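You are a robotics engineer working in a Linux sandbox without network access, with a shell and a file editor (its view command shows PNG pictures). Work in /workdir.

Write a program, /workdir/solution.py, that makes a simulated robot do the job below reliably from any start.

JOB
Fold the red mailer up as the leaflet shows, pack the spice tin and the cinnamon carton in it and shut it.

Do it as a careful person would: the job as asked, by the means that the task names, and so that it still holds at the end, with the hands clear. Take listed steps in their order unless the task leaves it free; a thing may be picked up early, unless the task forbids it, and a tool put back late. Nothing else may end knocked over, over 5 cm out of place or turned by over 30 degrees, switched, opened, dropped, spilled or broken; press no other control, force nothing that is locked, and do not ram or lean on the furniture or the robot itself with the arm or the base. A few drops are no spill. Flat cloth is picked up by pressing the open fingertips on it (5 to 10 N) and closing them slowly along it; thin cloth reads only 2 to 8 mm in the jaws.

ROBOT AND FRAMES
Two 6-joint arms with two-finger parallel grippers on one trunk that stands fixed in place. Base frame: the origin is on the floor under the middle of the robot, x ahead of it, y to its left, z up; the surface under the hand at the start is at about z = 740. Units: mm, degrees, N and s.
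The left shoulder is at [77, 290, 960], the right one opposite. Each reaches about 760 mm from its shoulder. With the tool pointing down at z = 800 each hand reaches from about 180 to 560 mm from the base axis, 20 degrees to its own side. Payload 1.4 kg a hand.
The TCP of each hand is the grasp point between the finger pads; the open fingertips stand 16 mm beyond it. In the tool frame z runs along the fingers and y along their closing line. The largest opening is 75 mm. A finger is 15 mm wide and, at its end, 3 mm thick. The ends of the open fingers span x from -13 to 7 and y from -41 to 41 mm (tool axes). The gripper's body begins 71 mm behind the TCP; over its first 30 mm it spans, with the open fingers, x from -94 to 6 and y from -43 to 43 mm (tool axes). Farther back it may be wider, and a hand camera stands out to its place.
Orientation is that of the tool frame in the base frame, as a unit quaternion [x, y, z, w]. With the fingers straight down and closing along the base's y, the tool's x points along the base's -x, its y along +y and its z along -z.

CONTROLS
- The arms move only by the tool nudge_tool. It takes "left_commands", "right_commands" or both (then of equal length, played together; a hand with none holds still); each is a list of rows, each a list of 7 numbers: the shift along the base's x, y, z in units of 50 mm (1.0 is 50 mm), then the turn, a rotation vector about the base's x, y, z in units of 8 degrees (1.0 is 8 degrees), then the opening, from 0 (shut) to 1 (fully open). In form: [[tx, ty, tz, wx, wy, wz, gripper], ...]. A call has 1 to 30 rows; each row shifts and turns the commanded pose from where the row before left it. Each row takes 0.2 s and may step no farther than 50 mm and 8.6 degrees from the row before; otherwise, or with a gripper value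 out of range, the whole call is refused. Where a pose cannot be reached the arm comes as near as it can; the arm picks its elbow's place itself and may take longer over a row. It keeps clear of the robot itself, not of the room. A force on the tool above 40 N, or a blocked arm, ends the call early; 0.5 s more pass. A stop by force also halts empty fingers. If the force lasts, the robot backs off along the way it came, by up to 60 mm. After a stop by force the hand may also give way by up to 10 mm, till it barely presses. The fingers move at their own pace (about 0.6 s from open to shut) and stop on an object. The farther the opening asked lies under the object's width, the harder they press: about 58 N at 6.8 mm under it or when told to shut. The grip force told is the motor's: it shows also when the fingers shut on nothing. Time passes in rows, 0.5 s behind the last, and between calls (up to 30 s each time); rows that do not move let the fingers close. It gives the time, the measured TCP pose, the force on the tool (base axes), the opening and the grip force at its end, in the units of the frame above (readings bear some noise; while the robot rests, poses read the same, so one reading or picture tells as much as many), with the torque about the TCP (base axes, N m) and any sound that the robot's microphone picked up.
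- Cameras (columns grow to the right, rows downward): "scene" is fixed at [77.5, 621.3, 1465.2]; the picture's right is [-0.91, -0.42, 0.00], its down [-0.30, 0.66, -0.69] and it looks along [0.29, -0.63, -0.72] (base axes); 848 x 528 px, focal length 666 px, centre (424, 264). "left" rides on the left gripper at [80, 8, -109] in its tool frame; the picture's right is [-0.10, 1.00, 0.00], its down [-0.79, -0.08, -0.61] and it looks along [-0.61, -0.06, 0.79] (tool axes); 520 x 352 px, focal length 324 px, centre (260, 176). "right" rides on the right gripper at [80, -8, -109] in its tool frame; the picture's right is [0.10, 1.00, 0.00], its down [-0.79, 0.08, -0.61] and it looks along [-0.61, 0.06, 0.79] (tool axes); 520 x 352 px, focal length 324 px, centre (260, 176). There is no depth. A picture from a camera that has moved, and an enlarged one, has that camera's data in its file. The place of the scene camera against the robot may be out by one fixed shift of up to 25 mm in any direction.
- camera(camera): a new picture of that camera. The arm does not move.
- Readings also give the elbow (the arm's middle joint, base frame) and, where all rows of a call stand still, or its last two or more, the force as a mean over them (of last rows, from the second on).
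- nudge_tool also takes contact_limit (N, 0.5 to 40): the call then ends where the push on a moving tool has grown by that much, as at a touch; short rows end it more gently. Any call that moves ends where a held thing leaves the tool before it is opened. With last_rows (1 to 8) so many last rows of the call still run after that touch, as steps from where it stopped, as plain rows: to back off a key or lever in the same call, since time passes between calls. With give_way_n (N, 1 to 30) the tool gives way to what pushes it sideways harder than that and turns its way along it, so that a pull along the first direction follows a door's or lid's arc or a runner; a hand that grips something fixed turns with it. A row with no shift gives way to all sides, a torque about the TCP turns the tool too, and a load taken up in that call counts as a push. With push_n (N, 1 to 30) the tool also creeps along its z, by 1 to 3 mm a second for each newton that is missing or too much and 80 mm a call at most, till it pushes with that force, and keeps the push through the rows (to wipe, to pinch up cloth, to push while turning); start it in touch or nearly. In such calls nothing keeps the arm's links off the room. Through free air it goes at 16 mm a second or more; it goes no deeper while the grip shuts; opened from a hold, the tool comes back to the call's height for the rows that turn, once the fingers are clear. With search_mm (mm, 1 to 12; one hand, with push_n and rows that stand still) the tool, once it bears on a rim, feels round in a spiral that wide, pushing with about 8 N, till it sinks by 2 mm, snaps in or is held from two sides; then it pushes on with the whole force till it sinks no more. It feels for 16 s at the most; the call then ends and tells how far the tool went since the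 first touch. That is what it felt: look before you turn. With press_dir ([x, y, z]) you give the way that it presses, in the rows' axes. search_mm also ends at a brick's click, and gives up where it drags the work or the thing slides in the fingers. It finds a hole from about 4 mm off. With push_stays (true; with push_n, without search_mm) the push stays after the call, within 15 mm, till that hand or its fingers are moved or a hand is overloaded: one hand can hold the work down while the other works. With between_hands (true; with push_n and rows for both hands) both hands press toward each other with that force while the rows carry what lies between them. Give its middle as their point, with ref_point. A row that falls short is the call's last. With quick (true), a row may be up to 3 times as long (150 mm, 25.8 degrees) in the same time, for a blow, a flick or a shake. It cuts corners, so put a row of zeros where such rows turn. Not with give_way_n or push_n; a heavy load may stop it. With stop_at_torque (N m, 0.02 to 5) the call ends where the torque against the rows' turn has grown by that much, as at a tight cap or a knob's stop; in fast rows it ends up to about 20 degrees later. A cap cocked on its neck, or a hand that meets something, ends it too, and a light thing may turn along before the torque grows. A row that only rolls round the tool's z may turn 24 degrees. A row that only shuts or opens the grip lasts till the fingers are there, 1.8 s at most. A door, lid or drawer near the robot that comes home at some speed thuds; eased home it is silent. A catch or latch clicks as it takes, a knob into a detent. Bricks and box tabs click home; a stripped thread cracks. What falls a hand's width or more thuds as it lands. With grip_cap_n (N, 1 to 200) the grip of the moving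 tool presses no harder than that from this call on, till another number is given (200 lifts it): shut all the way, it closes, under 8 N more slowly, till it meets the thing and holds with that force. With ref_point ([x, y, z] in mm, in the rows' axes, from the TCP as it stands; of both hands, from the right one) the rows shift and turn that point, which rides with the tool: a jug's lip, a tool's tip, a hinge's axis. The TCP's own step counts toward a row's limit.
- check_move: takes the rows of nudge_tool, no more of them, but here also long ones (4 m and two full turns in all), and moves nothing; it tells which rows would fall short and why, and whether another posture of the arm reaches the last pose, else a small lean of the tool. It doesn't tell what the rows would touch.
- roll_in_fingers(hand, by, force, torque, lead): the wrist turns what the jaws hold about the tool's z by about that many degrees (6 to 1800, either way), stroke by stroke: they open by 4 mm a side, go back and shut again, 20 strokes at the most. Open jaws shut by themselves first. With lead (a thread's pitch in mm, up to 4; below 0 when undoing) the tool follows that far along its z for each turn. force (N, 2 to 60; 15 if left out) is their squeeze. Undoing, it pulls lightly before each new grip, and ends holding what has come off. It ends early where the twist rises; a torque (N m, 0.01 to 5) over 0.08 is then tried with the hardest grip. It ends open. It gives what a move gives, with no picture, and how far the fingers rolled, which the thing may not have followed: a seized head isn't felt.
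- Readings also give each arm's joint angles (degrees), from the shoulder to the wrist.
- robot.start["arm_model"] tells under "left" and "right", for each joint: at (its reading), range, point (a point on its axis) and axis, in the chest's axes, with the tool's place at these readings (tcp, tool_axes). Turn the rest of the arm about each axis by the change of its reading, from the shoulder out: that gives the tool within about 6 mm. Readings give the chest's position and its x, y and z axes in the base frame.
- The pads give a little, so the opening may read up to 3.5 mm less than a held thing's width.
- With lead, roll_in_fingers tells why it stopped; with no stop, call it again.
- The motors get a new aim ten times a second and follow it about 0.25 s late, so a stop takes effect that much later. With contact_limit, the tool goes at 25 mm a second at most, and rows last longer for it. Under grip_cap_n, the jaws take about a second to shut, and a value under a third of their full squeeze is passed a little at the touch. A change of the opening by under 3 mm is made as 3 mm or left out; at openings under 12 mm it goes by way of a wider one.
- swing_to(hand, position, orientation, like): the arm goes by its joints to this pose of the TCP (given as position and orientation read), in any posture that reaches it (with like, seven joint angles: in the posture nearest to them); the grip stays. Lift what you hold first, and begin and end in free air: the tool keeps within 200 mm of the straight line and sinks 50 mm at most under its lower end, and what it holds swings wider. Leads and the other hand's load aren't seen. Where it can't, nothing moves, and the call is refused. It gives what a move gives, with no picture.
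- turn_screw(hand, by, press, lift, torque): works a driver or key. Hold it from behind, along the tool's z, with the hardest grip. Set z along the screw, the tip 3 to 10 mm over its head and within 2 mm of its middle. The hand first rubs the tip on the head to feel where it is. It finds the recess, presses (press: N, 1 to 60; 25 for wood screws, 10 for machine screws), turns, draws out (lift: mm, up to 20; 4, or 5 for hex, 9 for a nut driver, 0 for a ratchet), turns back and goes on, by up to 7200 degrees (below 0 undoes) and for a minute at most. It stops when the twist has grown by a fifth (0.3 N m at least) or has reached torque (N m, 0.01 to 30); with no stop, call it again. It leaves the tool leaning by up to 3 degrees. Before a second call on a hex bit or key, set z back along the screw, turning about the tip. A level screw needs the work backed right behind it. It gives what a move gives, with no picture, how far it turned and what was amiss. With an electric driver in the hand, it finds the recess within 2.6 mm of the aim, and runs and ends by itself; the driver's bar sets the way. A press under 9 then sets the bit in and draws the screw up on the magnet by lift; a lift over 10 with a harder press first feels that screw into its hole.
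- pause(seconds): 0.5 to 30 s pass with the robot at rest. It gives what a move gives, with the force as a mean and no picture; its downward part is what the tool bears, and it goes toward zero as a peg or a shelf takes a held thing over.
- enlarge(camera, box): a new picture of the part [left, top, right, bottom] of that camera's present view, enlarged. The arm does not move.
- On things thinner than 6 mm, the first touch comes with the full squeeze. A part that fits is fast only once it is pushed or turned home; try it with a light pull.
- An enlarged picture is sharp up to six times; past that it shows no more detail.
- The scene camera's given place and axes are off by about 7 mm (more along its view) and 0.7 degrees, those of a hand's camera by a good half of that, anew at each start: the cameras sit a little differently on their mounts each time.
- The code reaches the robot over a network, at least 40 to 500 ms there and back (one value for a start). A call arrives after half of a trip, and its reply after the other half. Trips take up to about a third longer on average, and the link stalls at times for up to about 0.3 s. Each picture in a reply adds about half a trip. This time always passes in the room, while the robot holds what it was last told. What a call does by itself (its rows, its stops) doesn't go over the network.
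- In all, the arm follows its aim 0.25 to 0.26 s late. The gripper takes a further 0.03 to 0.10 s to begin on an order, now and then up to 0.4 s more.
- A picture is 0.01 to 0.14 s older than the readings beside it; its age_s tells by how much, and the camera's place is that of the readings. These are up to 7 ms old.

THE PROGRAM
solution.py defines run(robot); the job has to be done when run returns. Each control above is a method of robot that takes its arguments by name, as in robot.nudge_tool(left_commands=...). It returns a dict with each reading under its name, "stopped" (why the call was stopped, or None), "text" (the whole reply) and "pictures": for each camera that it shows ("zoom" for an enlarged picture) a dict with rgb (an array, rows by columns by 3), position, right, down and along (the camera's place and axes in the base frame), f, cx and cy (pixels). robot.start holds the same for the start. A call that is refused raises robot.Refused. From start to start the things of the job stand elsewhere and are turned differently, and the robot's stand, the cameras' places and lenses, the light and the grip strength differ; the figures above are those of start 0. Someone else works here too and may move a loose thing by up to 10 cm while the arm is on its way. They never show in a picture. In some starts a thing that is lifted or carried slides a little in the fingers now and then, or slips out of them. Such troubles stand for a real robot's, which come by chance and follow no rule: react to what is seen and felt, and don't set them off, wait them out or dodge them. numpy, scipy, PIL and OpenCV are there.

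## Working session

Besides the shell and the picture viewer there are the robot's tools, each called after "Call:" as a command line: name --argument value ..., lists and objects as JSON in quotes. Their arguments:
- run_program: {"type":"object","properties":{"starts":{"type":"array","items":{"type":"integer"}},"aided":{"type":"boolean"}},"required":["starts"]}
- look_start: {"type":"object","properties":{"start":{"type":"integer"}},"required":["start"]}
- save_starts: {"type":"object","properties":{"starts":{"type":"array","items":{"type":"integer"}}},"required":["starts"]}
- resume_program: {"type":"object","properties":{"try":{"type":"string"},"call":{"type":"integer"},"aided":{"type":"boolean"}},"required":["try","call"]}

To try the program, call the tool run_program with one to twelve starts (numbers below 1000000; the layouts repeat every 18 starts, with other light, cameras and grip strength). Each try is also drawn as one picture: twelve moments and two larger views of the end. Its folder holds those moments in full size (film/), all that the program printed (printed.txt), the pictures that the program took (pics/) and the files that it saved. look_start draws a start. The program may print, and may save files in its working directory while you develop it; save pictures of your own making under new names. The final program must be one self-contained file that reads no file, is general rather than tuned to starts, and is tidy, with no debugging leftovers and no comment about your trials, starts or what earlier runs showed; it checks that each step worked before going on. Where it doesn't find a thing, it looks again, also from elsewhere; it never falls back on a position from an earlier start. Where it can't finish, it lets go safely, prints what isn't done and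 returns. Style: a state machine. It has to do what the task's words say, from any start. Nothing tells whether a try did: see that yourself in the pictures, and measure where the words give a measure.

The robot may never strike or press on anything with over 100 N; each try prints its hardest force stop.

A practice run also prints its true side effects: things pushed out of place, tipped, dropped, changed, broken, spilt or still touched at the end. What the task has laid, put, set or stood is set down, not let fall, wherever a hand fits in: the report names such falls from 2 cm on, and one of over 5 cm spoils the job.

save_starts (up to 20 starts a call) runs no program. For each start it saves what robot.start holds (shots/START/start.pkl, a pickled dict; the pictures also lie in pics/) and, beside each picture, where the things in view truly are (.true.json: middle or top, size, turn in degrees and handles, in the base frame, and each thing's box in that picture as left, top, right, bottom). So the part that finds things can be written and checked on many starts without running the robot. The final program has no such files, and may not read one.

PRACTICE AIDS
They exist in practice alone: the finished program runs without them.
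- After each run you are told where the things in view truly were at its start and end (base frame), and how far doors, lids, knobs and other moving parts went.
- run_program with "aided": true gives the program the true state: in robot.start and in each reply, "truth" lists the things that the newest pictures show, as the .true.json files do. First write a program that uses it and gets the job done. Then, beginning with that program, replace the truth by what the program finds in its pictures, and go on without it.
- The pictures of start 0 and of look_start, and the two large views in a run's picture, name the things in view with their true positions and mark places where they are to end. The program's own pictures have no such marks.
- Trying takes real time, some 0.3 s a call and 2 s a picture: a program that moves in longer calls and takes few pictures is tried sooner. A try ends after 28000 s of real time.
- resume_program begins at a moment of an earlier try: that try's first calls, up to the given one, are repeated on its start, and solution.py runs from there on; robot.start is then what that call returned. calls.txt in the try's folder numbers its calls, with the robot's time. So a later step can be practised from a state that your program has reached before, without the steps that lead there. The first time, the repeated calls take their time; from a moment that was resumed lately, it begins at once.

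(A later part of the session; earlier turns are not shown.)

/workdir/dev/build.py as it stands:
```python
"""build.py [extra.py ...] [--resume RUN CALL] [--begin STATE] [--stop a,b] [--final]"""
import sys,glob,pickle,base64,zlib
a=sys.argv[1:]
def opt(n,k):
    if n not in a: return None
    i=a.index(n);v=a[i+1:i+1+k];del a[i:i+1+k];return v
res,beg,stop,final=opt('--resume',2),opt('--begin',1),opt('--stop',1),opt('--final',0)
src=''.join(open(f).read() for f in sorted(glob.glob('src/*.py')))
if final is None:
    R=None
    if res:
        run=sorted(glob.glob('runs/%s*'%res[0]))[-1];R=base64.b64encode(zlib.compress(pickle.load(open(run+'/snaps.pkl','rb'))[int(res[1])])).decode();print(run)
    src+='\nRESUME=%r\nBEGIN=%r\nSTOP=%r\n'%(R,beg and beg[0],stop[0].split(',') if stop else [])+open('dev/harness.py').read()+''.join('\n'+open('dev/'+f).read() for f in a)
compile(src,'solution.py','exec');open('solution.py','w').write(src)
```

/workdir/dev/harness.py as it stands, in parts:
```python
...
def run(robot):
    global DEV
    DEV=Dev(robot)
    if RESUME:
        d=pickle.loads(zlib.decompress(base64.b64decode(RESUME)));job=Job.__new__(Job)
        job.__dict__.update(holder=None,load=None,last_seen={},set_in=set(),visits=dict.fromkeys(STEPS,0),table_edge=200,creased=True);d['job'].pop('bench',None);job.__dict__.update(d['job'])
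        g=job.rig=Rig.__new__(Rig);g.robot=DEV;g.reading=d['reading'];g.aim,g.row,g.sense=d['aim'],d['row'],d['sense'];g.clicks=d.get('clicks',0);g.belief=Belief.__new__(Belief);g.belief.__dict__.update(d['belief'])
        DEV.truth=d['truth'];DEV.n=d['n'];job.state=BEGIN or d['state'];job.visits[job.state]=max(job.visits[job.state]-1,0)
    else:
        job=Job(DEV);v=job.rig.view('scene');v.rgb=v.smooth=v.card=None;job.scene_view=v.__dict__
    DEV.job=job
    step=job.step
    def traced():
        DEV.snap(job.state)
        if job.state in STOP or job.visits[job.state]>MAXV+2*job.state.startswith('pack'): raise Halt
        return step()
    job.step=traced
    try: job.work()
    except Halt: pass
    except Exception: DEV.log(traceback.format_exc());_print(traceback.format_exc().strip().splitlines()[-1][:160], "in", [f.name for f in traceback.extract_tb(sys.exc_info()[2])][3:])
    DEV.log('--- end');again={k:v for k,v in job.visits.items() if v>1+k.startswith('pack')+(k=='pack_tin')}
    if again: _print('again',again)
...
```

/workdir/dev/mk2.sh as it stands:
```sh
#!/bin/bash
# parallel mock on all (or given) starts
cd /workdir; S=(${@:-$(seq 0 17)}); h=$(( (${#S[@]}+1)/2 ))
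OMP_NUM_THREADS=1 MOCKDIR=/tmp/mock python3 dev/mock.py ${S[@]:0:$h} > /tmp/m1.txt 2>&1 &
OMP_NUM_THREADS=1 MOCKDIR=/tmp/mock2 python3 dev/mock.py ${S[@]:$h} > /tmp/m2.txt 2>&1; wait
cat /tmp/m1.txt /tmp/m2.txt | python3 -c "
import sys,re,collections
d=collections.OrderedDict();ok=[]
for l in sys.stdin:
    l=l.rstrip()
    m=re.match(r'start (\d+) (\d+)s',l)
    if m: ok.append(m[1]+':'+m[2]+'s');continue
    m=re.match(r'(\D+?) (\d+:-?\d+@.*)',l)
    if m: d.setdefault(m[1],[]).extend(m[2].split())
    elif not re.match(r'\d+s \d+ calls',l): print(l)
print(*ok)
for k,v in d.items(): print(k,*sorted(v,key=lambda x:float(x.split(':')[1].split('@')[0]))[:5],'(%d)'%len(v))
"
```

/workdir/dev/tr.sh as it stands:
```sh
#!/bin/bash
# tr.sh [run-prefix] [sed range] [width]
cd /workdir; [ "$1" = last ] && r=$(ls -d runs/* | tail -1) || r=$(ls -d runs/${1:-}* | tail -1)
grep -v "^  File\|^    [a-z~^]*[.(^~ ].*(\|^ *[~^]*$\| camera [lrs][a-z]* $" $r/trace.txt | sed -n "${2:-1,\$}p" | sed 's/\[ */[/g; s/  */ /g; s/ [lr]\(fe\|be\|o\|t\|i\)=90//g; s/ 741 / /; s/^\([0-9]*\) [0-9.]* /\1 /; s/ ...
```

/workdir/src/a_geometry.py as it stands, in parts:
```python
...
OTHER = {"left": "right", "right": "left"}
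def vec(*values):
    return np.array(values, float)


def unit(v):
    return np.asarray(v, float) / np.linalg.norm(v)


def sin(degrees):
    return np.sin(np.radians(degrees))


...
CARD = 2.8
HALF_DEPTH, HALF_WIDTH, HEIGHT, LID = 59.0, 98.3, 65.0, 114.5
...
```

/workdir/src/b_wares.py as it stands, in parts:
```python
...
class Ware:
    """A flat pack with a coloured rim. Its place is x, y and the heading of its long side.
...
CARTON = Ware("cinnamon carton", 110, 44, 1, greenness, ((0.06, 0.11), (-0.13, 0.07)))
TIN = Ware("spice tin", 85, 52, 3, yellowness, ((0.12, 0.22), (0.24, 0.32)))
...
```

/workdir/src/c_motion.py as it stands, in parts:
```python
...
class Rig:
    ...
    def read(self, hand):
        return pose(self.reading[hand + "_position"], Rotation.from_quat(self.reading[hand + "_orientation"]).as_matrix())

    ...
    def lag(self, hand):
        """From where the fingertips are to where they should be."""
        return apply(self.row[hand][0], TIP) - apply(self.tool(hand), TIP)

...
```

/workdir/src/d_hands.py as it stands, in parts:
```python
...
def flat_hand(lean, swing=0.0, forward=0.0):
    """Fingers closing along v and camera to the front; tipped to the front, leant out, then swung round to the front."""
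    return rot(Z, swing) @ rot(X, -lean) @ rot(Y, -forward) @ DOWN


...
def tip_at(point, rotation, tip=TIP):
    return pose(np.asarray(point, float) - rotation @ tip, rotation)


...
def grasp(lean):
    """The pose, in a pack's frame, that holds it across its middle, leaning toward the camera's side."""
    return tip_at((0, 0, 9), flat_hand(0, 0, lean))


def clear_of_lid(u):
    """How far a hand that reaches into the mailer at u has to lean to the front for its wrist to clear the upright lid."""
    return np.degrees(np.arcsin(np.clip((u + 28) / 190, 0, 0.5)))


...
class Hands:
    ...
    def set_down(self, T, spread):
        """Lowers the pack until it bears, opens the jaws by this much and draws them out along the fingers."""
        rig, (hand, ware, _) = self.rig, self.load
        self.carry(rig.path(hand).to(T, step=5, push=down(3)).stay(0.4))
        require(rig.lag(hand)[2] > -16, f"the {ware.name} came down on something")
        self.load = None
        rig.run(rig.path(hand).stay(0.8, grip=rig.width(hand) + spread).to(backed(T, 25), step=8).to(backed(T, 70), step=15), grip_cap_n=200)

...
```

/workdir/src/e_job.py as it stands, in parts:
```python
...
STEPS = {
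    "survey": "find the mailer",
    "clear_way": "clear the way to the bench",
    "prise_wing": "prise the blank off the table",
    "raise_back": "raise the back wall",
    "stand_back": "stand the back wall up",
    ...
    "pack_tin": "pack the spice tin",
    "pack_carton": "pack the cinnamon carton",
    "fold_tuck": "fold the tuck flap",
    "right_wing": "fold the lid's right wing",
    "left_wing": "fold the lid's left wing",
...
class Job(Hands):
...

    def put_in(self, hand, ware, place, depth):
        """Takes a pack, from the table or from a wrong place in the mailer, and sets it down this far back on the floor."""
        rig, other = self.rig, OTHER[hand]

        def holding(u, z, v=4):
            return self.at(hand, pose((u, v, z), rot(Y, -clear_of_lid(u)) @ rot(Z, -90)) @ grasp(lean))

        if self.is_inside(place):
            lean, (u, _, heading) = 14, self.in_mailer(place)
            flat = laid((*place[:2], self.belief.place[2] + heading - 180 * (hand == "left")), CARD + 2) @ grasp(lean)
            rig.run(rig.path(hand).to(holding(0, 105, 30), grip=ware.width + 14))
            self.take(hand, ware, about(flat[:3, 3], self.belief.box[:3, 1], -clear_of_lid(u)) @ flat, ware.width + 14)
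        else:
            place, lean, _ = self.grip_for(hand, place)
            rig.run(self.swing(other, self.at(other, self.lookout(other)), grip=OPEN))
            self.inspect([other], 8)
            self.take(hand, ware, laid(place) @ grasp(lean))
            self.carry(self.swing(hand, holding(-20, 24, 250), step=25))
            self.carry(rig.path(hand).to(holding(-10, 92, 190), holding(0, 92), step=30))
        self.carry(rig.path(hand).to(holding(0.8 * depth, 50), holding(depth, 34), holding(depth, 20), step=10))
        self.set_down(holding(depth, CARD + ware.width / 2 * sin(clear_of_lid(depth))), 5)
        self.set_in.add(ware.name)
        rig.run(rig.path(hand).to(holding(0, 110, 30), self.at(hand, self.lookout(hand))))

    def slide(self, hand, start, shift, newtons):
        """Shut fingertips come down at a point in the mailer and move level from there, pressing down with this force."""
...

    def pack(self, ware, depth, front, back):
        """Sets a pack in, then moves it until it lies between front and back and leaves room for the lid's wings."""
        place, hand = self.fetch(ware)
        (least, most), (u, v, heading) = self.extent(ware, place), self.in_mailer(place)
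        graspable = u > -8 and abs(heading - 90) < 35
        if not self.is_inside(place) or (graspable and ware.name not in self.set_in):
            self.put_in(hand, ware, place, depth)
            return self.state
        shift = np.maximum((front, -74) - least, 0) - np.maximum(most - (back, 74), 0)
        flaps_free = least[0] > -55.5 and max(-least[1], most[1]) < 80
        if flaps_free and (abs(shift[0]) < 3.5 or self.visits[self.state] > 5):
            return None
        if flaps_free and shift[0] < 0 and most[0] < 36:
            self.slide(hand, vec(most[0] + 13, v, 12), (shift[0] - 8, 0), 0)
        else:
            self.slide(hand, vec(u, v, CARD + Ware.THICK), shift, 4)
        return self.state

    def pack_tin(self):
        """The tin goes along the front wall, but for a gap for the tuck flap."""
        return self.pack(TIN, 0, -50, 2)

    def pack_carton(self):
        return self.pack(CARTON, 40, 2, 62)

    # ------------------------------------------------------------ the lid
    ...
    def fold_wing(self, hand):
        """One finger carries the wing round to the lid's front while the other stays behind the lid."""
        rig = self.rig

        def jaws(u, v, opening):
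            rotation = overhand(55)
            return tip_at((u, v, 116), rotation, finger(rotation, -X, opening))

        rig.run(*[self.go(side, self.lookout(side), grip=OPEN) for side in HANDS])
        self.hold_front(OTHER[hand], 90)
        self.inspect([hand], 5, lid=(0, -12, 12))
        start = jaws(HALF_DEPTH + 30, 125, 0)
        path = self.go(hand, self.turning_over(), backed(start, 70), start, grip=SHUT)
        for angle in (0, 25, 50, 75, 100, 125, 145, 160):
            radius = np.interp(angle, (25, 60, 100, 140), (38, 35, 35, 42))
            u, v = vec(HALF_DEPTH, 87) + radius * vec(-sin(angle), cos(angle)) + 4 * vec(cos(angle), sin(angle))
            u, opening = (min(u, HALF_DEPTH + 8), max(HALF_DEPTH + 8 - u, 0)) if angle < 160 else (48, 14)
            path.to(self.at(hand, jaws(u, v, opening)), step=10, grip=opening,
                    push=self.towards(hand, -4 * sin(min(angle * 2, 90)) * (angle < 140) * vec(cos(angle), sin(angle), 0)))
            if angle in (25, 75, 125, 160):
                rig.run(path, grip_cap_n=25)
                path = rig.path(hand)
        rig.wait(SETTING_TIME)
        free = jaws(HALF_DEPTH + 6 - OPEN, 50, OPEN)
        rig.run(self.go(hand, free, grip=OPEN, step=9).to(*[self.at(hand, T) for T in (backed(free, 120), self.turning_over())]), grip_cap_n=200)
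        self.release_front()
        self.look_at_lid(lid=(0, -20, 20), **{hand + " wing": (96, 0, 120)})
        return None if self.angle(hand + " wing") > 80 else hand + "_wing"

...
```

View /workdir/start0/pics/000_scene.png

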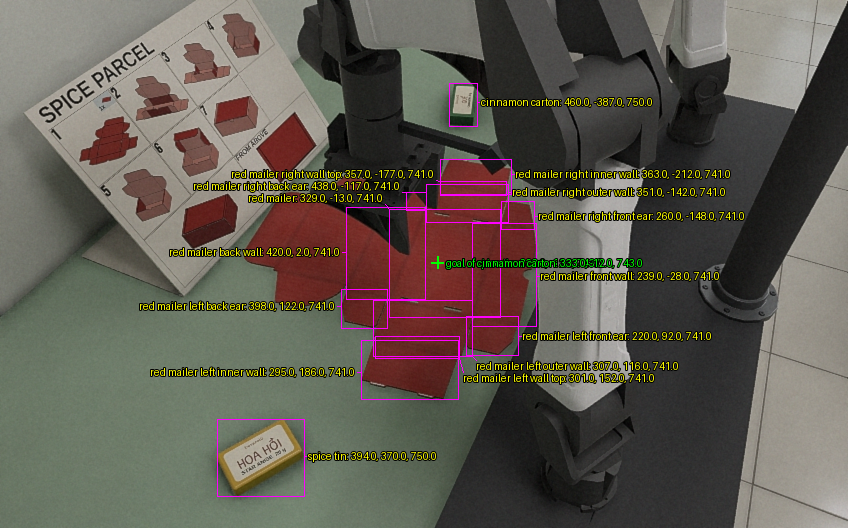

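```bash
cd /workdir; python3 - <<'E'
import re
p='src/e_job.py';s=open(p).read()
s=s.replace('''    "pack_carton": "pack the cinnamon carton",
''','''    "pack_carton": "pack the cinnamon carton",
    "pack_tight": "leave a gap for the tuck flap",
''')
s=s.replace('''    def put_in(self, hand, ware, place, depth):
        """Takes a pack, from the table or from a wrong place in the mailer, and sets it down this far back on the floor."""
        rig, other = self.rig, OTHER[hand]
''','''    def put_in(self, hand, ware, place):
        """Takes a pack, from the table or from a wrong place in the mailer, and sets it down on the floor.

        The tin goes to the middle. The carton goes behind it, and is let go before the front finger wedges the tin forward.
        """
        rig, other = self.rig, OTHER[hand]
        depth, gap = (3, 0) if ware is TIN else (39, 10)
''')
s=s.replace('''holding(depth, 34), holding(depth, 20), step=10))
        self.set_down(holding(depth, CARD + ware.width / 2 * sin(clear_of_lid(depth))), 5)
''','''holding(depth, 22 + gap), step=10))
        self.set_down(holding(depth, CARD + gap + max(rig.lag(hand)[2], 0) + ware.width / 2 * sin(clear_of_lid(depth))), 5)
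''')
s=s.replace("def pack(self, ware, depth, front, back):","def pack(self, ware, front, back):").replace("self.put_in(hand, ware, place, depth)","self.put_in(hand, ware, place)")
s=s.replace("self.slide(hand, vec(u, v, CARD + Ware.THICK), shift, 4)","self.slide(hand, vec(u, v, CARD + Ware.THICK), shift + 3 * unit(shift), 4)")
s=s.replace('''self.pack(TIN, 0, -50, 2)''','''self.pack(TIN, -50, 2)''').replace('''        return self.pack(CARTON, 40, 2, 62)
''','''        return self.pack(CARTON, 2, 62)

    def pack_tight(self):
        return self.pack(TIN, -49, 30)
''')
open(p,'w').write(s)
p='src/d_hands.py';s=open(p).read()
s=s.replace("return tip_at((0, 0, 9), flat_hand(0, 0, lean))","return tip_at((0, 0, 11), flat_hand(0, 0, lean))")
open(p,'w').write(s)
p='dev/harness.py';s=open(p).read()
s=s.replace("job.__dict__.update(d['job'])\n","job.__dict__.update(d['job']);job.visits={**dict.fromkeys(STEPS,0),**job.visits}\n")
s=s.replace("v>1+k.startswith('pack')+(k=='pack_tin')","v>1+(k in('pack_tin','pack_carton'))+(k=='pack_tin')")
open(p,'w').write(s)
E
python3 dev/build.py --resume 064 176 --begin pack_tight
```

```text
runs/064_start0
```

Call:
resume_program --try "064_start0" --call 176 --aided true

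```text
start 0: the program ran to its end; ended at 715 s after 136 calls; force stops 0; side effects: none; picture: runs/065_start0/film.png
truly, at the start (base frame, mm): red mailer middle [329.0, -13.0, 741.0], turned -80.0 degrees; spice tin middle [394.0, 370.0, 750.0], turned -121.0 degrees; red mailer inside top [333.0, -12.0, 743.0], turned -80.0 degrees; cinnamon carton middle [460.0, -387.0, 750.0], turned -71.0 degrees; red mailer left outer wall middle [307.0, 116.0, 741.0], turned to -0.0 degrees (shut 90.0, open 0.0); red mailer left wall top middle [301.0, 152.0, 741.0], turned to 0.0 degrees (shut 90.0, open 0.0); red mailer left inner wall middle [295.0, 186.0, 741.0], turned to 0.0 degrees (shut 90.0, open 0.0); red mailer left back ear middle [398.0, 122.0, 741.0], turned to 0.0 degrees (shut 90.0, open 0.0); red mailer left front ear middle [220.0, 92.0, 741.0], turned to -0.0 degrees (shut 90.0, open 0.0); red mailer right outer wall middle [351.0, -142.0, 741.0], turned to -0.0 degrees (shut 90.0, open 0.0); red mailer right front ear middle [260.0, -148.0, 741.0], turned to -0.0 degrees (shut 90.0, open 0.0); red mailer right wall top middle [357.0, -177.0, 741.0], turned to 0.0 degrees (shut 90.0, open 0.0); red mailer right inner wall middle [363.0, -212.0, 741.0], turned to 0.0 degrees (shut 90.0, open 0.0); red mailer front wall middle [239.0, -28.0, 741.0], turned to 0.0 degrees (shut 90.0, open 0.0); red mailer back wall middle [420.0, 2.0, 741.0], turned to -0.0 degrees (shut 90.0, open 0.0); red mailer right back ear middle [438.0, -117.0, 741.0], turned to 0.0 degrees (shut 90.0, open 0.0)
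truly, at the end (base frame, mm): red mailer left wall top middle [399.0, 96.0, 807.0], turned to 83.0 degrees (shut 90.0, open 0.0); red mailer right wall top middle [394.0, -94.0, 807.0], turned to 82.5 degrees (shut 90.0, open 0.0); red mailer right lid wing middle [395.0, -84.0, 780.0], turned to 94.8 degrees (shut 90.0, open 0.0); red mailer left lid wing middle [399.0, 85.0, 780.0], turned to 96.5 degrees (shut 90.0, open 0.0); red mailer left outer wall middle [399.0, 100.0, 774.0], turned to 89.6 degrees (shut 90.0, open 0.0); red mailer right outer wall middle [394.0, -97.0, 774.0], turned to 89.6 degrees (shut 90.0, open 0.0); red mailer left inner wall middle [399.0, 93.0, 775.0], turned to 96.3 degrees (shut 90.0, open 0.0); red mailer right inner wall middle [394.0, -90.0, 775.0], turned to 96.8 degrees (shut 90.0, open 0.0); red mailer lid middle [397.0, 1.0, 804.0], turned to 91.4 degrees (shut 90.0, open 0.0); red mailer back wall middle [455.0, 0.0, 774.0], turned to 90.9 degrees (shut 90.0, open 0.0); red mailer front wall middle [337.0, 3.0, 774.0], turned to 89.5 degrees (shut 90.0, open 0.0); red mailer tuck flap middle [340.0, 3.0, 773.0], turned to 88.2 degrees (shut 90.0, open 0.0); leaflet middle [731.0, 0.0, 873.0], turned -90.0 degrees
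truly, parts that move: red mailer left outer wall turns from 90 (shut) to 0 (open) degrees: -0 at the start, -0 to 89.6 on the way, 89.6 at the end; red mailer left wall top turns from 90 (shut) to 0 (open) degrees: 0 at the start, 0 to 83 on the way, 83 at the end; red mailer left inner wall turns from 90 (shut) to 0 (open) degrees: 0 at the start, 0 to 96.6 on the way, 96.3 at the end; red mailer left back ear turns from 90 (shut) to 0 (open) degrees: 0 at the start, 0 to 89.5 on the way, 89.5 at the end; red mailer left front ear turns from 90 (shut) to 0 (open) degrees: -0 at the start, -0 to 89.5 on the way, 89.5 at the end; red mailer right outer wall turns from 90 (shut) to 0 (open) degrees: -0 at the start, -0 to 89.8 on the way, 89.6 at the end; red mailer right front ear turns from 90 (shut) to 0 (open) degrees: -0 at the start, -0 to 89.6 on the way, 89.5 at the end; red mailer right wall top turns from 90 (shut) to 0 (open) degrees: 0 at the start, 0 to 82.5 on the way, 82.5 at the end
@312 The mailer is folded, packed and shut.
again {'pack_tight': 2, 'fold_tuck': 2, 'left_wing': 3}
```

```bash
cd /workdir; dev/tr.sh last '1,$' 170 | awk 'NR<=16 || /^---|fit|!!!/ || /fold_tuck|fold_wing/' | cut -c1-170 | head -120
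```

```text
--- pack_tight @176
177 close_look l:[-9 53 146] lag[-1 -1 -1] F[-4 5 -2] w75 [384 11 2 t0] BW=89 carton[418 9 753 93 0]in[34 -3 13] FW=89 LBE=90 LFE=90 LIW=97 LLW=3 LOW=90 LWT=83 RBE=90 RFE
179 close_look l:[1 218 160] lag[-1 -3 0] F[1 0 -1] w75 [384 11 2 t0] 
 fit 0.98/99 [387. 3.6 1.4] f=91 b=90 lw=3
 sight spice left [356.7 4.3 89.2] mis 3.6 err [2.7 -9.7]
180 close_look l:[-13 55 146] lag[3 -3 -1] F[-5 5 -1] w75 [384 11 2 t0] 
182 close_look l:[-2 217 161] lag[2 -2 -1] F[-1 0 -1] w75 [384 11 2 t0] 
 fit 0.96/101 [386.6 3.5 1.4] f=91 b=90 lw=3
 sight spice left [356.4 4.3 89.1] mis 2.3 err [2.4 -9.7]
183 slide l:[-23 7 24] lag[5 -5 -2] F[-2 0 6] w0 [384 11 2 t0] tin[362 12 753 89 0]in[-22 2 13]
184 slide l:[-2 213 157] lag[2 2 3] F[1 -1 0] w0 [384 11 2 t0] 
--- pack_tight @184
185 close_look l:[-11 51 149] lag[1 1 -4] F[-4 5 -1] w75 [384 11 2 t0] 
187 close_look l:[1 216 162] lag[-1 -1 -2] F[3 -1 0] w75 [384 11 2 t0] 
 fit 0.97/96 [387.2 3.1 1.4] f=91 b=90 lw=3 ro=89
 sight spice left [365.4 2.4 88.4] mis 1.2 err [3.4 -9.6]
--- fold_tuck @187
 fit 0.92/142 [386.4 5.5 1.5] f=91 b=90 lw=3
 fit 0.93/145 [387.4 5.2 1.5] f=91 b=90 lw=3
191 fold_tuck l:[59 149 183] lag[0 -1 2] F[1 1 -1] w50 r:[96 -156 226] lag[-2 1 1] F[-6 1 -1] w0 [384 11 2 t0] 
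192 fold_tuck l:[60 58 135] lag[-1 0 -3] F[1 1 2] w2 [385 6 1 t0] carton[419 4 753 92 0]in[34 -3 13] tin[364 8 753 88 0]in[-21 2 13]
193 fold_tuck r:[74 -24 223] lag[-3 -1 4] F[7 2 2] w0 [385 6 1 t0] 
194 fold_tuck l:[61 59 135] lag[-2 -1 -3] F[-5 2 0] w2 r:[60 -23 221] lag[-3 -1 9] F[5 -1 0] w21 [386 6 0 t0] carton[420 2 753 91 0]in[34 -4 13] lid=3 TF=16
195 fold_tuck l:[60 59 135] lag[-1 -1 -3] F[-7 0 0] w2 r:[57 -23 218] lag[-7 0 3] F[3 0 3] w30 [386 6 0 t0] TF=21
196 fold_tuck l:[60 59 135] lag[-1 -1 -3] F[-2 1 1] w2 r:[59 -24 216] lag[-13 0 -3] F[-3 -2 4] w35 [386 6 0 t0] 
197 fold_tuck l:[60 59 135] lag[-1 -1 -3] F[-2 1 1] w2 r:[57 -23 215] lag[-13 0 -2] F[5 -2 7] w35 [386 6 0 t0] 
198 fold_tuck l:[60 59 135] lag[-1 -1 -3] F[-4 1 2] w2 r:[52 -23 211] lag[-7 0 1] F[0 -3 7] w35 [386 6 0 t0] TF=33
199 fold_tuck l:[60 58 135] lag[-1 0 -3] F[-3 1 0] w2 r:[34 -24 188] lag[9 1 15] F[-4 -2 4] w40 [386 6 0 t0] TF=78
200 fold_tuck l:[59 56 136] lag[0 2 -4] F[3 2 2] w2 r:[40 -24 168] lag[2 0 7] F[-5 0 5] w45 [387 5 1 t0] tin[365 6 753 88 0]in[-22 1 13] TF=104
201 fold_tuck l:[59 57 135] lag[0 1 -3] F[-1 -1 1] w2 r:[57 -114 300] lag[-1 -1 2] F[-9 1 -5] w45 [386 4 1 t0] lid=1 TF=52
202 fold_tuck l:[9 225 165] lag[1 0 0] F[4 1 1] w50 [385 4 1 t0] LLW=7
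 fit 0.96/204 [387.5 -1.3 0.7] f=91 b=90 l=3 t=52 lw=3
 fit 0.96/192 [388.9 -1.1 0.8] f=91 b=90 l=3 t=51 lw=3
--- right_wing @205
206 fold_wing l:[-1 214 160] lag[1 1 0] F[2 -2 2] w75 r:[-2 -214 159] lag[2 -1 1] F[3 2 1] w75 [385 4 1 t0] 
 fit 1.00/122 [389.7 -10.4 0.3] f=91 b=90 t=51 lw=3
210 fold_wing r:[74 -124 113] lag[-1 -1 3] F[3 -2 -2] w4 [387 -5 742 1 t0] 
211 fold_wing r:[60 -122 114] lag[-3 -1 2] F[6 -1 -2] w20 [387 -5 0 t0] RLW=17
212 fold_wing r:[47 -97 114] lag[0 -3 2] F[3 -3 -1] w41 [386 -5 742 0 t0] RLW=80
213 fold_wing r:[48 -67 116] lag[-3 -1 0] F[0 -2 -1] w44 [388 -5 742 1 t0] RLW=129 TF=61
214 fold_wing r:[57 -50 114] lag[-2 1 2] F[-5 0 2] w16 [388 -4 742 1 t0] lid=-2 RLW=162 tin[367 -2 753 88 0]in[-21 2 13] TF=53
216 fold_wing r:[12 -226 162] lag[-2 1 3] F[0 0 -1] w75 [388 -6 742 0 t0] carton[421 -10 753 90 0]in[33 -4 13] RLW=95
 fit 0.85/166 [390.7 -13.7 0.3] f=91 b=90 l=-2 t=51 lw=3 rw=92
 fit 1.00/213 [390.7 -10. 0.2] f=91 b=90 l=-2 t=50 lw=3 rw=92
--- left_wing @220
221 fold_wing l:[-2 215 160] lag[2 0 0] F[0 0 1] w75 r:[3 -216 162] lag[-3 1 -2] F[0 0 2] w75 [388 -5 0 t0] 
 fit 1.00/113 [396.1 -10.8 1. ] f=91 b=90 t=50 lw=3 rw=92
225 fold_wing l:[70 125 113] lag[3 0 3] F[5 1 -1] w4 [394 -5 1 t0] 
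226 fold_wing l:[57 122 115] lag[0 2 1] F[5 1 -1] w20 [394 -5 1 t0] LLW=36
227 fold_wing l:[39 95 115] lag[7 4 1] F[4 3 -2] w41 [394 -5 1 t0] LLW=88
228 fold_wing l:[55 80 115] lag[-9 -12 1] F[5 7 -3] w44 [401 -10 742 -3 t0] carton[434 -15 753 86 0]in[33 -3 13] LLW=99 tin[379 -6 753 84 0]in[-22 3 13]
229 fold_wing l:[73 71 114] lag[-18 -23 2] F[-3 9 4] w20 [405 -14 -6 t0] carton[437 -22 753 84 0]in[33 -5 13] LLW=106 lid=-4 tin[383 -10 753 81 0]in[-22 2 13] TF=67
231 fold_wing l:[8 223 164] lag[2 2 1] F[6 0 0] w75 <the right forearm leant on something, up to 4 N:> [396 -6 742 1 t0] carton[428 -8 753 91 0]in[32 -3 13] LLW=62 lid=-0
 fit 1.00/226 [398. -13.1 0.9] f=91 b=90 t=50 lw=56 rw=92
 fit 1.00/212 [398.6 -12.7 0.8] f=91 b=90 t=50 lw=60 rw=92
--- left_wing @235
236 fold_wing l:[-3 215 161] lag[3 0 -1] F[3 -1 1] w75 r:[3 -216 159] lag[-3 1 1] F[3 2 1] w75 [396 -6 1 t0] 
 fit 1.00/114 [403.9 -12.5 1.9] f=91 b=90 l=-3 t=50 lw=60 rw=92
240 fold_wing l:[70 125 111] lag[3 0 5] F[5 2 -2] w4 [402 -6 2 t0] 
241 fold_wing l:[46 117 112] lag[10 6 4] F[5 1 -2] w20 [402 -6 2 t0] 
242 fold_wing l:[39 94 116] lag[8 6 0] F[3 2 -2] w41 [402 -6 2 t0] LLW=89 TF=70
243 fold_wing l:[55 78 115] lag[-9 -11 1] F[-1 6 0] w44 [410 -12 742 -3 t0] carton[442 -16 753 88 0]in[32 -2 13] LLW=100 tin[387 -8 753 84 0]in[-23 3 13] TF=69
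244 fold_wing l:[74 70 115] lag[-19 -21 1] F[-1 10 4] w16 [414 -17 -5 t0] carton[446 -22 753 86 0]in[32 -2 13] LLW=108 tin[391 -12 753 82 0]in[-23 3 13]
246 fold_wing l:[9 224 165] lag[1 1 0] F[7 -1 1] w75 [404 -9 742 2 t0] carton[435 -8 753 93 0]in[31 0 13] LLW=62 lid=0 tin[380 -6 753 90 0]in[-24 4 13]
 fit 1.00/219 [406.4 -17.2 1.3] f=91 b=90 t=50 lw=52 rw=91
 fit 1.00/200 [406.7 -15.4 1.4] f=91 b=90 t=50 lw=58 rw=91
--- left_wing @250
251 fold_wing l:[-2 215 161] lag[2 0 -1] F[0 0 2] w75 r:[1 -216 160] lag[-1 1 0] F[3 0 1] w75 [404 -9 2 t0] 
 fit 0.96/127 [397.7 -5.3 -1. ] f=91 b=90 l=-10 t=50 lw=58 rw=91
257 fold_wing l:[70 123 111] lag[3 2 5] F[3 1 -2] w4 [398 2 742 0 t0] 
258 fold_wing l:[46 119 110] lag[11 4 6] F[3 1 -1] w20 [398 2 742 0 t0] 
259 fold_wing l:[41 94 116] lag[6 6 0] F[4 2 -1] w41 [398 2 742 0 t0] LLW=91
260 fold_wing l:[47 65 117] lag[-1 3 -1] F[3 3 -1] w44 [398 2 742 0 t0] LLW=130 TF=62
261 fold_wing l:[55 50 116] lag[0 -1 0] F[-1 1 0] w21 [398 2 742 0 t0] LLW=159 lid=-2 TF=52
263 fold_wing l:[8 224 164] lag[2 1 1] F[1 1 1] w75 [397 4 742 1 t0] carton[428 6 754 94 0]in[31 1 14] LLW=97 tin[373 7 753 89 0]in[-24 3 13]
 fit 1.00/209 [397.2 -2.5 -0.3] f=91 b=90 t=50 lw=72 rw=91
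 fit 1.00/205 [397.9 -2.4 -0.4] f=91 b=90 t=50 lw=90 rw=91
--- lower_lid @267
 fit 0.89/160 [402.7 -9.4 -1.9] f=91 b=90 l=23 t=50 lw=90 rw=91
 fit 0.97/167 [402.9 -6.8 -1.9] f=91 b=90 l=23 t=51 lw=90 rw=91
--- tuck_in @278
 fit 1.00/123 [398.4 -4.9 -1.7] f=91 b=90 l=81 t=92 lw=90 rw=91
 fit 0.92/124 [398.6 -3.8 -1.6] f=91 b=90 l=81 t=93 lw=90 rw=91
--- press_lid @305
 fit 0.99/164 [398.6 -4.1 -2. ] f=91 b=90 l=86 t=93 lw=90 rw=91
 fit 0.88/149 [399.3 -3.4 -1.7] f=91 b=90 l=87 t=93 lw=89 rw=91
!!! The mailer is folded, packed and shut.
--- end
```

View /workdir/runs/065_start0/film.png

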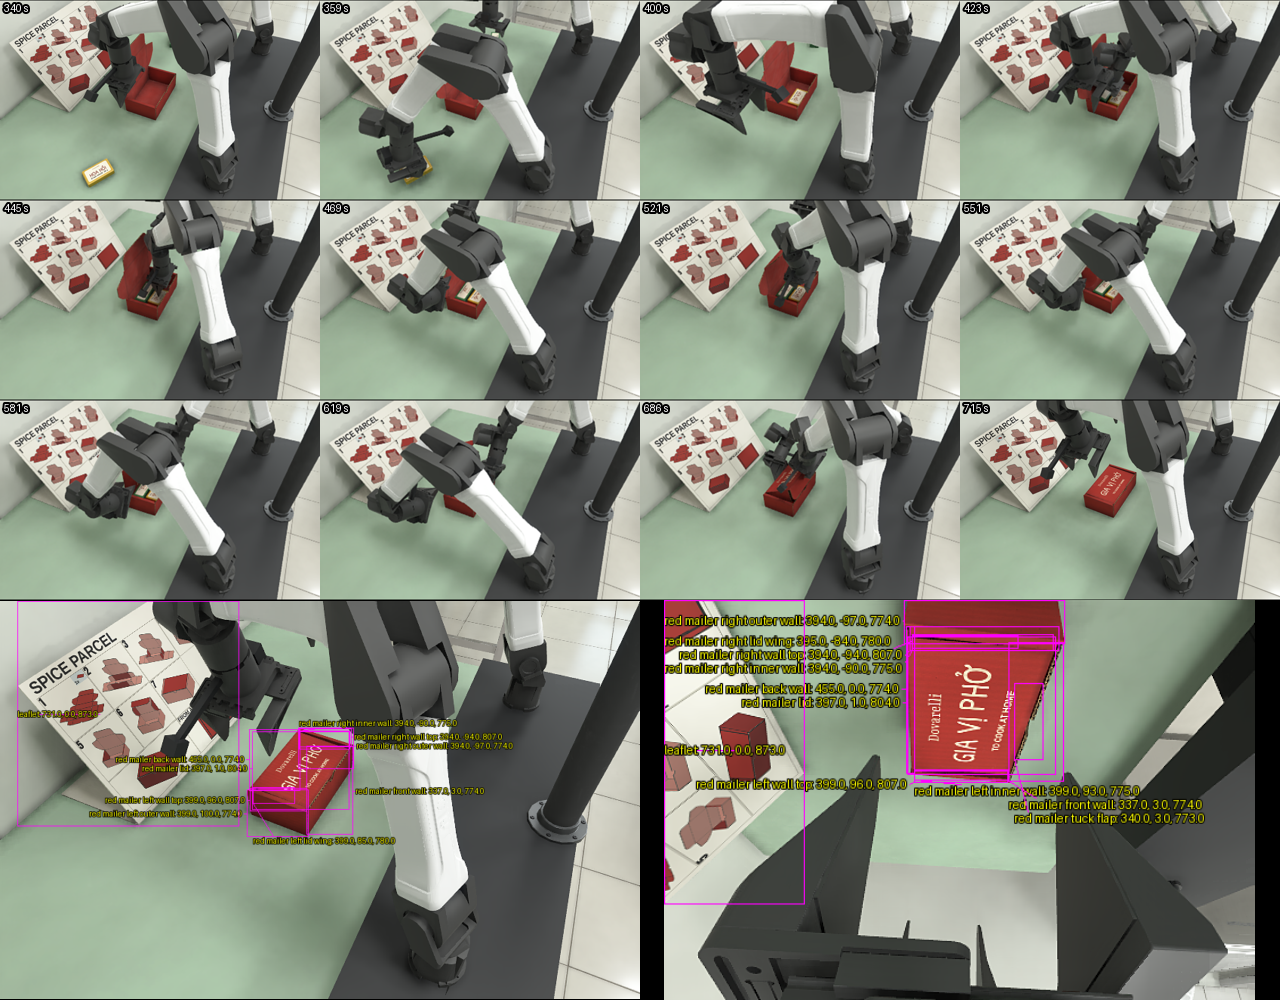

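```bash
cd /workdir; python3 - <<'E'
p='src/e_job.py';s=open(p).read()
old='''            u, opening = (min(u, HALF_DEPTH + 8), max(HALF_DEPTH + 8 - u, 0)) if angle < 160 else (48, 14)
'''
new='''            u, opening = (u, HALF_DEPTH + np.interp(angle, (0, 50, 100, 145), (8, 18, 18, 8)) - u) if angle < 160 else (48, 14)
'''
assert old in s;s=s.replace(old,new)
open(p,'w').write(s)
E
python3 dev/build.py; time dev/mk2.sh
```

```text
start 0 @274 Could not pack the spice tin: the spice tin is nowhere to be seen
@397 Could not pack the spice tin: the spice tin is nowhere to be seen
@518 Could not pack the spice tin: the spice tin is nowhere to be seen
@614 Could not pack the spice tin: the spice tin is nowhere to be seen
again {'pack_tin': 6}
start 1 again {'pack_tin': 6}
start 2 @284 Could not pack the spice tin: the spice tin is nowhere to be seen
@406 Could not pack the spice tin: the spice tin is nowhere to be seen
@528 Could not pack the spice tin: the spice tin is nowhere to be seen
again {'pack_tin': 6}
start 3 @284 Could not pack the spice tin: the spice tin is nowhere to be seen
@407 Could not pack the spice tin: the spice tin is nowhere to be seen
@598 Could not pack the spice tin: the spice tin is nowhere to be seen
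again {'pack_tin': 6}
start 4 again {'prise_wing': 3, 'pack_tin': 6}
start 5 @284 Could not pack the spice tin: the spice tin is nowhere to be seen
@407 Could not pack the spice tin: the spice tin is nowhere to be seen
@506 Could not pack the spice tin: the spice tin is nowhere to be seen
@597 Could not pack the spice tin: the spice tin is nowhere to be seen
again {'pack_tin': 6}
start 6 @284 Could not pack the spice tin: the spice tin is nowhere to be seen
@407 Could not pack the spice tin: the spice tin is nowhere to be seen
@515 Could not pack the spice tin: the spice tin is nowhere to be seen
@606 Could not pack the spice tin: the spice tin is nowhere to be seen
again {'pack_tin': 6}
start 7 again {'pack_tin': 6}
start 8 @284 Could not pack the spice tin: the spice tin is nowhere to be seen
@407 Could not pack the spice tin: the spice tin is nowhere to be seen
@527 Could not pack the spice tin: the spice tin is nowhere to be seen
@622 Could not pack the spice tin: the spice tin is nowhere to be seen
again {'pack_tin': 6}
start 9 @284 Could not pack the spice tin: the spice tin is nowhere to be seen
@407 Could not pack the spice tin: the spice tin is nowhere to be seen
@508 Could not pack the spice tin: the spice tin is nowhere to be seen
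@599 Could not pack the spice tin: the spice tin is nowhere to be seen
again {'pack_tin': 6}
start 10 @294 Could not pack the spice tin: the spice tin is nowhere to be seen
@417 Could not pack the spice tin: the spice tin is nowhere to be seen
@538 Could not pack the spice tin: the spice tin is nowhere to be seen
@638 Could not pack the spice tin: the spice tin is nowhere to be seen
again {'pack_tin': 6}
start 11 again {'prise_wing': 2, 'pack_tin': 6}
start 12 again {'prise_wing': 2, 'pack_tin': 6}
start 13 again {'prise_wing': 4}
start 14 again {'pack_tin': 6}
start 15 @284 Could not pack the spice tin: the spice tin is nowhere to be seen
@407 Could not pack the spice tin: the spice tin is nowhere to be seen
@518 Could not pack the spice tin: the spice tin is nowhere to be seen
@609 Could not pack the spice tin: the spice tin is nowhere to be seen
again {'pack_tin': 6}
start 16 @276 Could not pack the spice tin: the spice tin is nowhere to be seen
@399 Could not pack the spice tin: the spice tin is nowhere to be seen
@521 Could not pack the spice tin: the spice tin is nowhere to be seen
@628 Could not pack the spice tin: the spice tin is nowhere to be seen
again {'pack_tin': 6}
start 17 @284 Could not pack the spice tin: the spice tin is nowhere to be seen
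@407 Could not pack the spice tin: the spice tin is nowhere to be seen
@514 Could not pack the spice tin: the spice tin is nowhere to be seen
@605 Could not pack the spice tin: the spice tin is nowhere to be seen
again {'pack_tin': 6}

prise_wing/prise left reach 0:7@28 (1)
centre/take_wing left lid 0:0@50 2:0@60 3:0@60 4:0@60 8:0@60 (9)
centre left lid 0:0@52 2:0@62 3:0@62 4:0@62 8:0@62 (9)
crease_back/bend_back left lid 0:0@58 2:0@68 3:0@68 4:0@70 8:0@68 (9)
lean_back/take_wing left lid 3:2@76 11:3@81 0:5@66 4:5@76 10:5@86 (9)
lean_back left lid 0:0@67 2:0@77 3:0@77 4:0@77 8:0@77 (9)
lean_back/leave_wing left lid 2:0@78 4:0@78 8:0@78 11:0@83 16:0@68 (9)
raise_front/scoop_front/prise hands 8:16@91 10:16@101 12:17@86 17:17@91 16:18@81 (17)
raise_front/scoop_front left plate 1:0@103 17:-0@93 0:1@83 2:1@93 3:1@93 (17)
left_wall/prop_back left lid 15:5@123 7:6@133 14:6@123 1:7@133 3:7@123 (17)
left_wall/roll_wall hands 3:16@137 15:16@137 7:17@147 14:17@137 17:17@137 (17)
right_wall/hold_front hands 8:20@140 10:20@150 17:21@140 3:22@140 4:22@140 (17)
right_wall/hold_front/release_front hands 8:20@141 10:20@151 17:21@141 3:22@141 4:22@141 (17)
right_wall/roll_wall hands 8:13@154 12:13@149 10:14@164 16:15@144 4:16@154 (17)
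pack_tin/pack/fetch/find/close_look hands 5:1@437 6:1@545 8:1@586 15:1@562 0:2@546 (11)
pack_tin/pack/fetch/find/close_look left lid 0:0@160 1:0@180 2:0@170 3:0@198 4:0@170 (17)
pack_tin/pack/put_in right lid 11:2@164 3:3@159 6:3@159 7:3@169 1:4@169 (17)
pack_tin/pack/put_in left lid 1:0@179 3:0@169 14:0@169 0:1@159 2:1@169 (17)
pack_tin/pack/put_in/set_down left lid 4:1@167 0:2@157 2:2@167 8:2@167 16:2@159 (17)
pack_tin/pack/fetch/find/clues/overview hands 0:3@570 8:3@578 17:3@562 6:6@563 5:8@554 (7)
pack_tin/pack/fetch/find/close_look right lid 0:0@557 1:0@195 2:0@203 3:0@276 5:0@419 (15)
recover/clear_hands/let_go hands 15:1@611 6:3@516 17:3@606 8:5@623 0:6@615 (8)
recover/find_mailer/overview left reach 10:6@543 2:7@532 8:9@412 16:9@404 0:10@402 (5)
recover/find_mailer/overview hands 17:10@519 8:15@627 0:18@619 15:18@523 6:19@520 (7)
pack_tin/pack/fetch/find/clues/overview right lid 0:0@570 2:0@575 5:0@554 6:0@553 8:0@578 (10)
pack_tin/pack/fetch/find/clues/overview left lid 0:0@559 8:0@568 5:1@460 6:1@553 15:1@556 (9)
recover/clear_hands/let_go left lid 17:0@607 10:3@639 15:3@610 9:4@600 0:5@616 (8)
recover/clear_hands/let_go right lid 5:0@601 6:0@609 9:1@602 17:1@517 0:2@617 (9)
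raise_back right cinnamon carton 9:7@43 1:10@53 (2)
centre/take_wing right lid 1:0@70 5:0@60 6:0@60 7:0@70 9:0@60 (8)
centre right lid 1:0@72 5:0@62 6:0@62 7:0@71 9:0@61 (8)
crease_back/bend_back right lid 1:0@78 5:0@68 6:0@68 7:0@78 9:0@68 (8)
lean_back/take_wing right lid 17:2@76 5:4@76 9:4@76 1:5@86 6:5@76 (8)
lean_back right lid 1:0@87 5:0@77 6:0@77 7:0@87 9:0@77 (8)
lean_back/leave_wing right lid 5:0@78 7:0@88 9:0@78 17:0@78 1:1@88 (8)
pack_tin/pack/slide left lid 1:0@183 4:0@173 12:0@168 14:1@173 2:2@638 (7)
pack_tin/pack/slide right lid 1:0@193 7:0@193 11:0@181 14:1@183 (4)
raise_front/scoop_front/prise left lid 2:12@89 16:12@79 (2)
recover/clear_hands/let_go left reach 2:11@408 10:11@640 (2)
raise_back left spice tin 3:2@43 4:5@43 (2)
left_ears/fold_ears/hold_front/release_front hands 8:23@113 10:24@123 17:24@113 3:25@113 (4)
left_wall/prop_back left spice tin 3:12@124 (1)
recover/find_mailer/overview right reach 5:9@412 6:9@412 15:9@412 (3)
left_ears/fold_ears/hold_front hands 8:23@112 10:24@122 17:24@112 (3)
pack_tin/pack/put_in hands 9:14@166 (1)
pack_tin/pack/put_in/set_down hands 9:17@168 (1)
stand_back/bend_back left plate 16:-17@41 10:12@61 (2)
left_wall/prop_back left leaflet 16:7@113 10:9@133 (2)
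prise_wing/prise right reach 17:10@36 (1)
real	6m17.309s
user	11m35.371s
sys	0m20.500s
```

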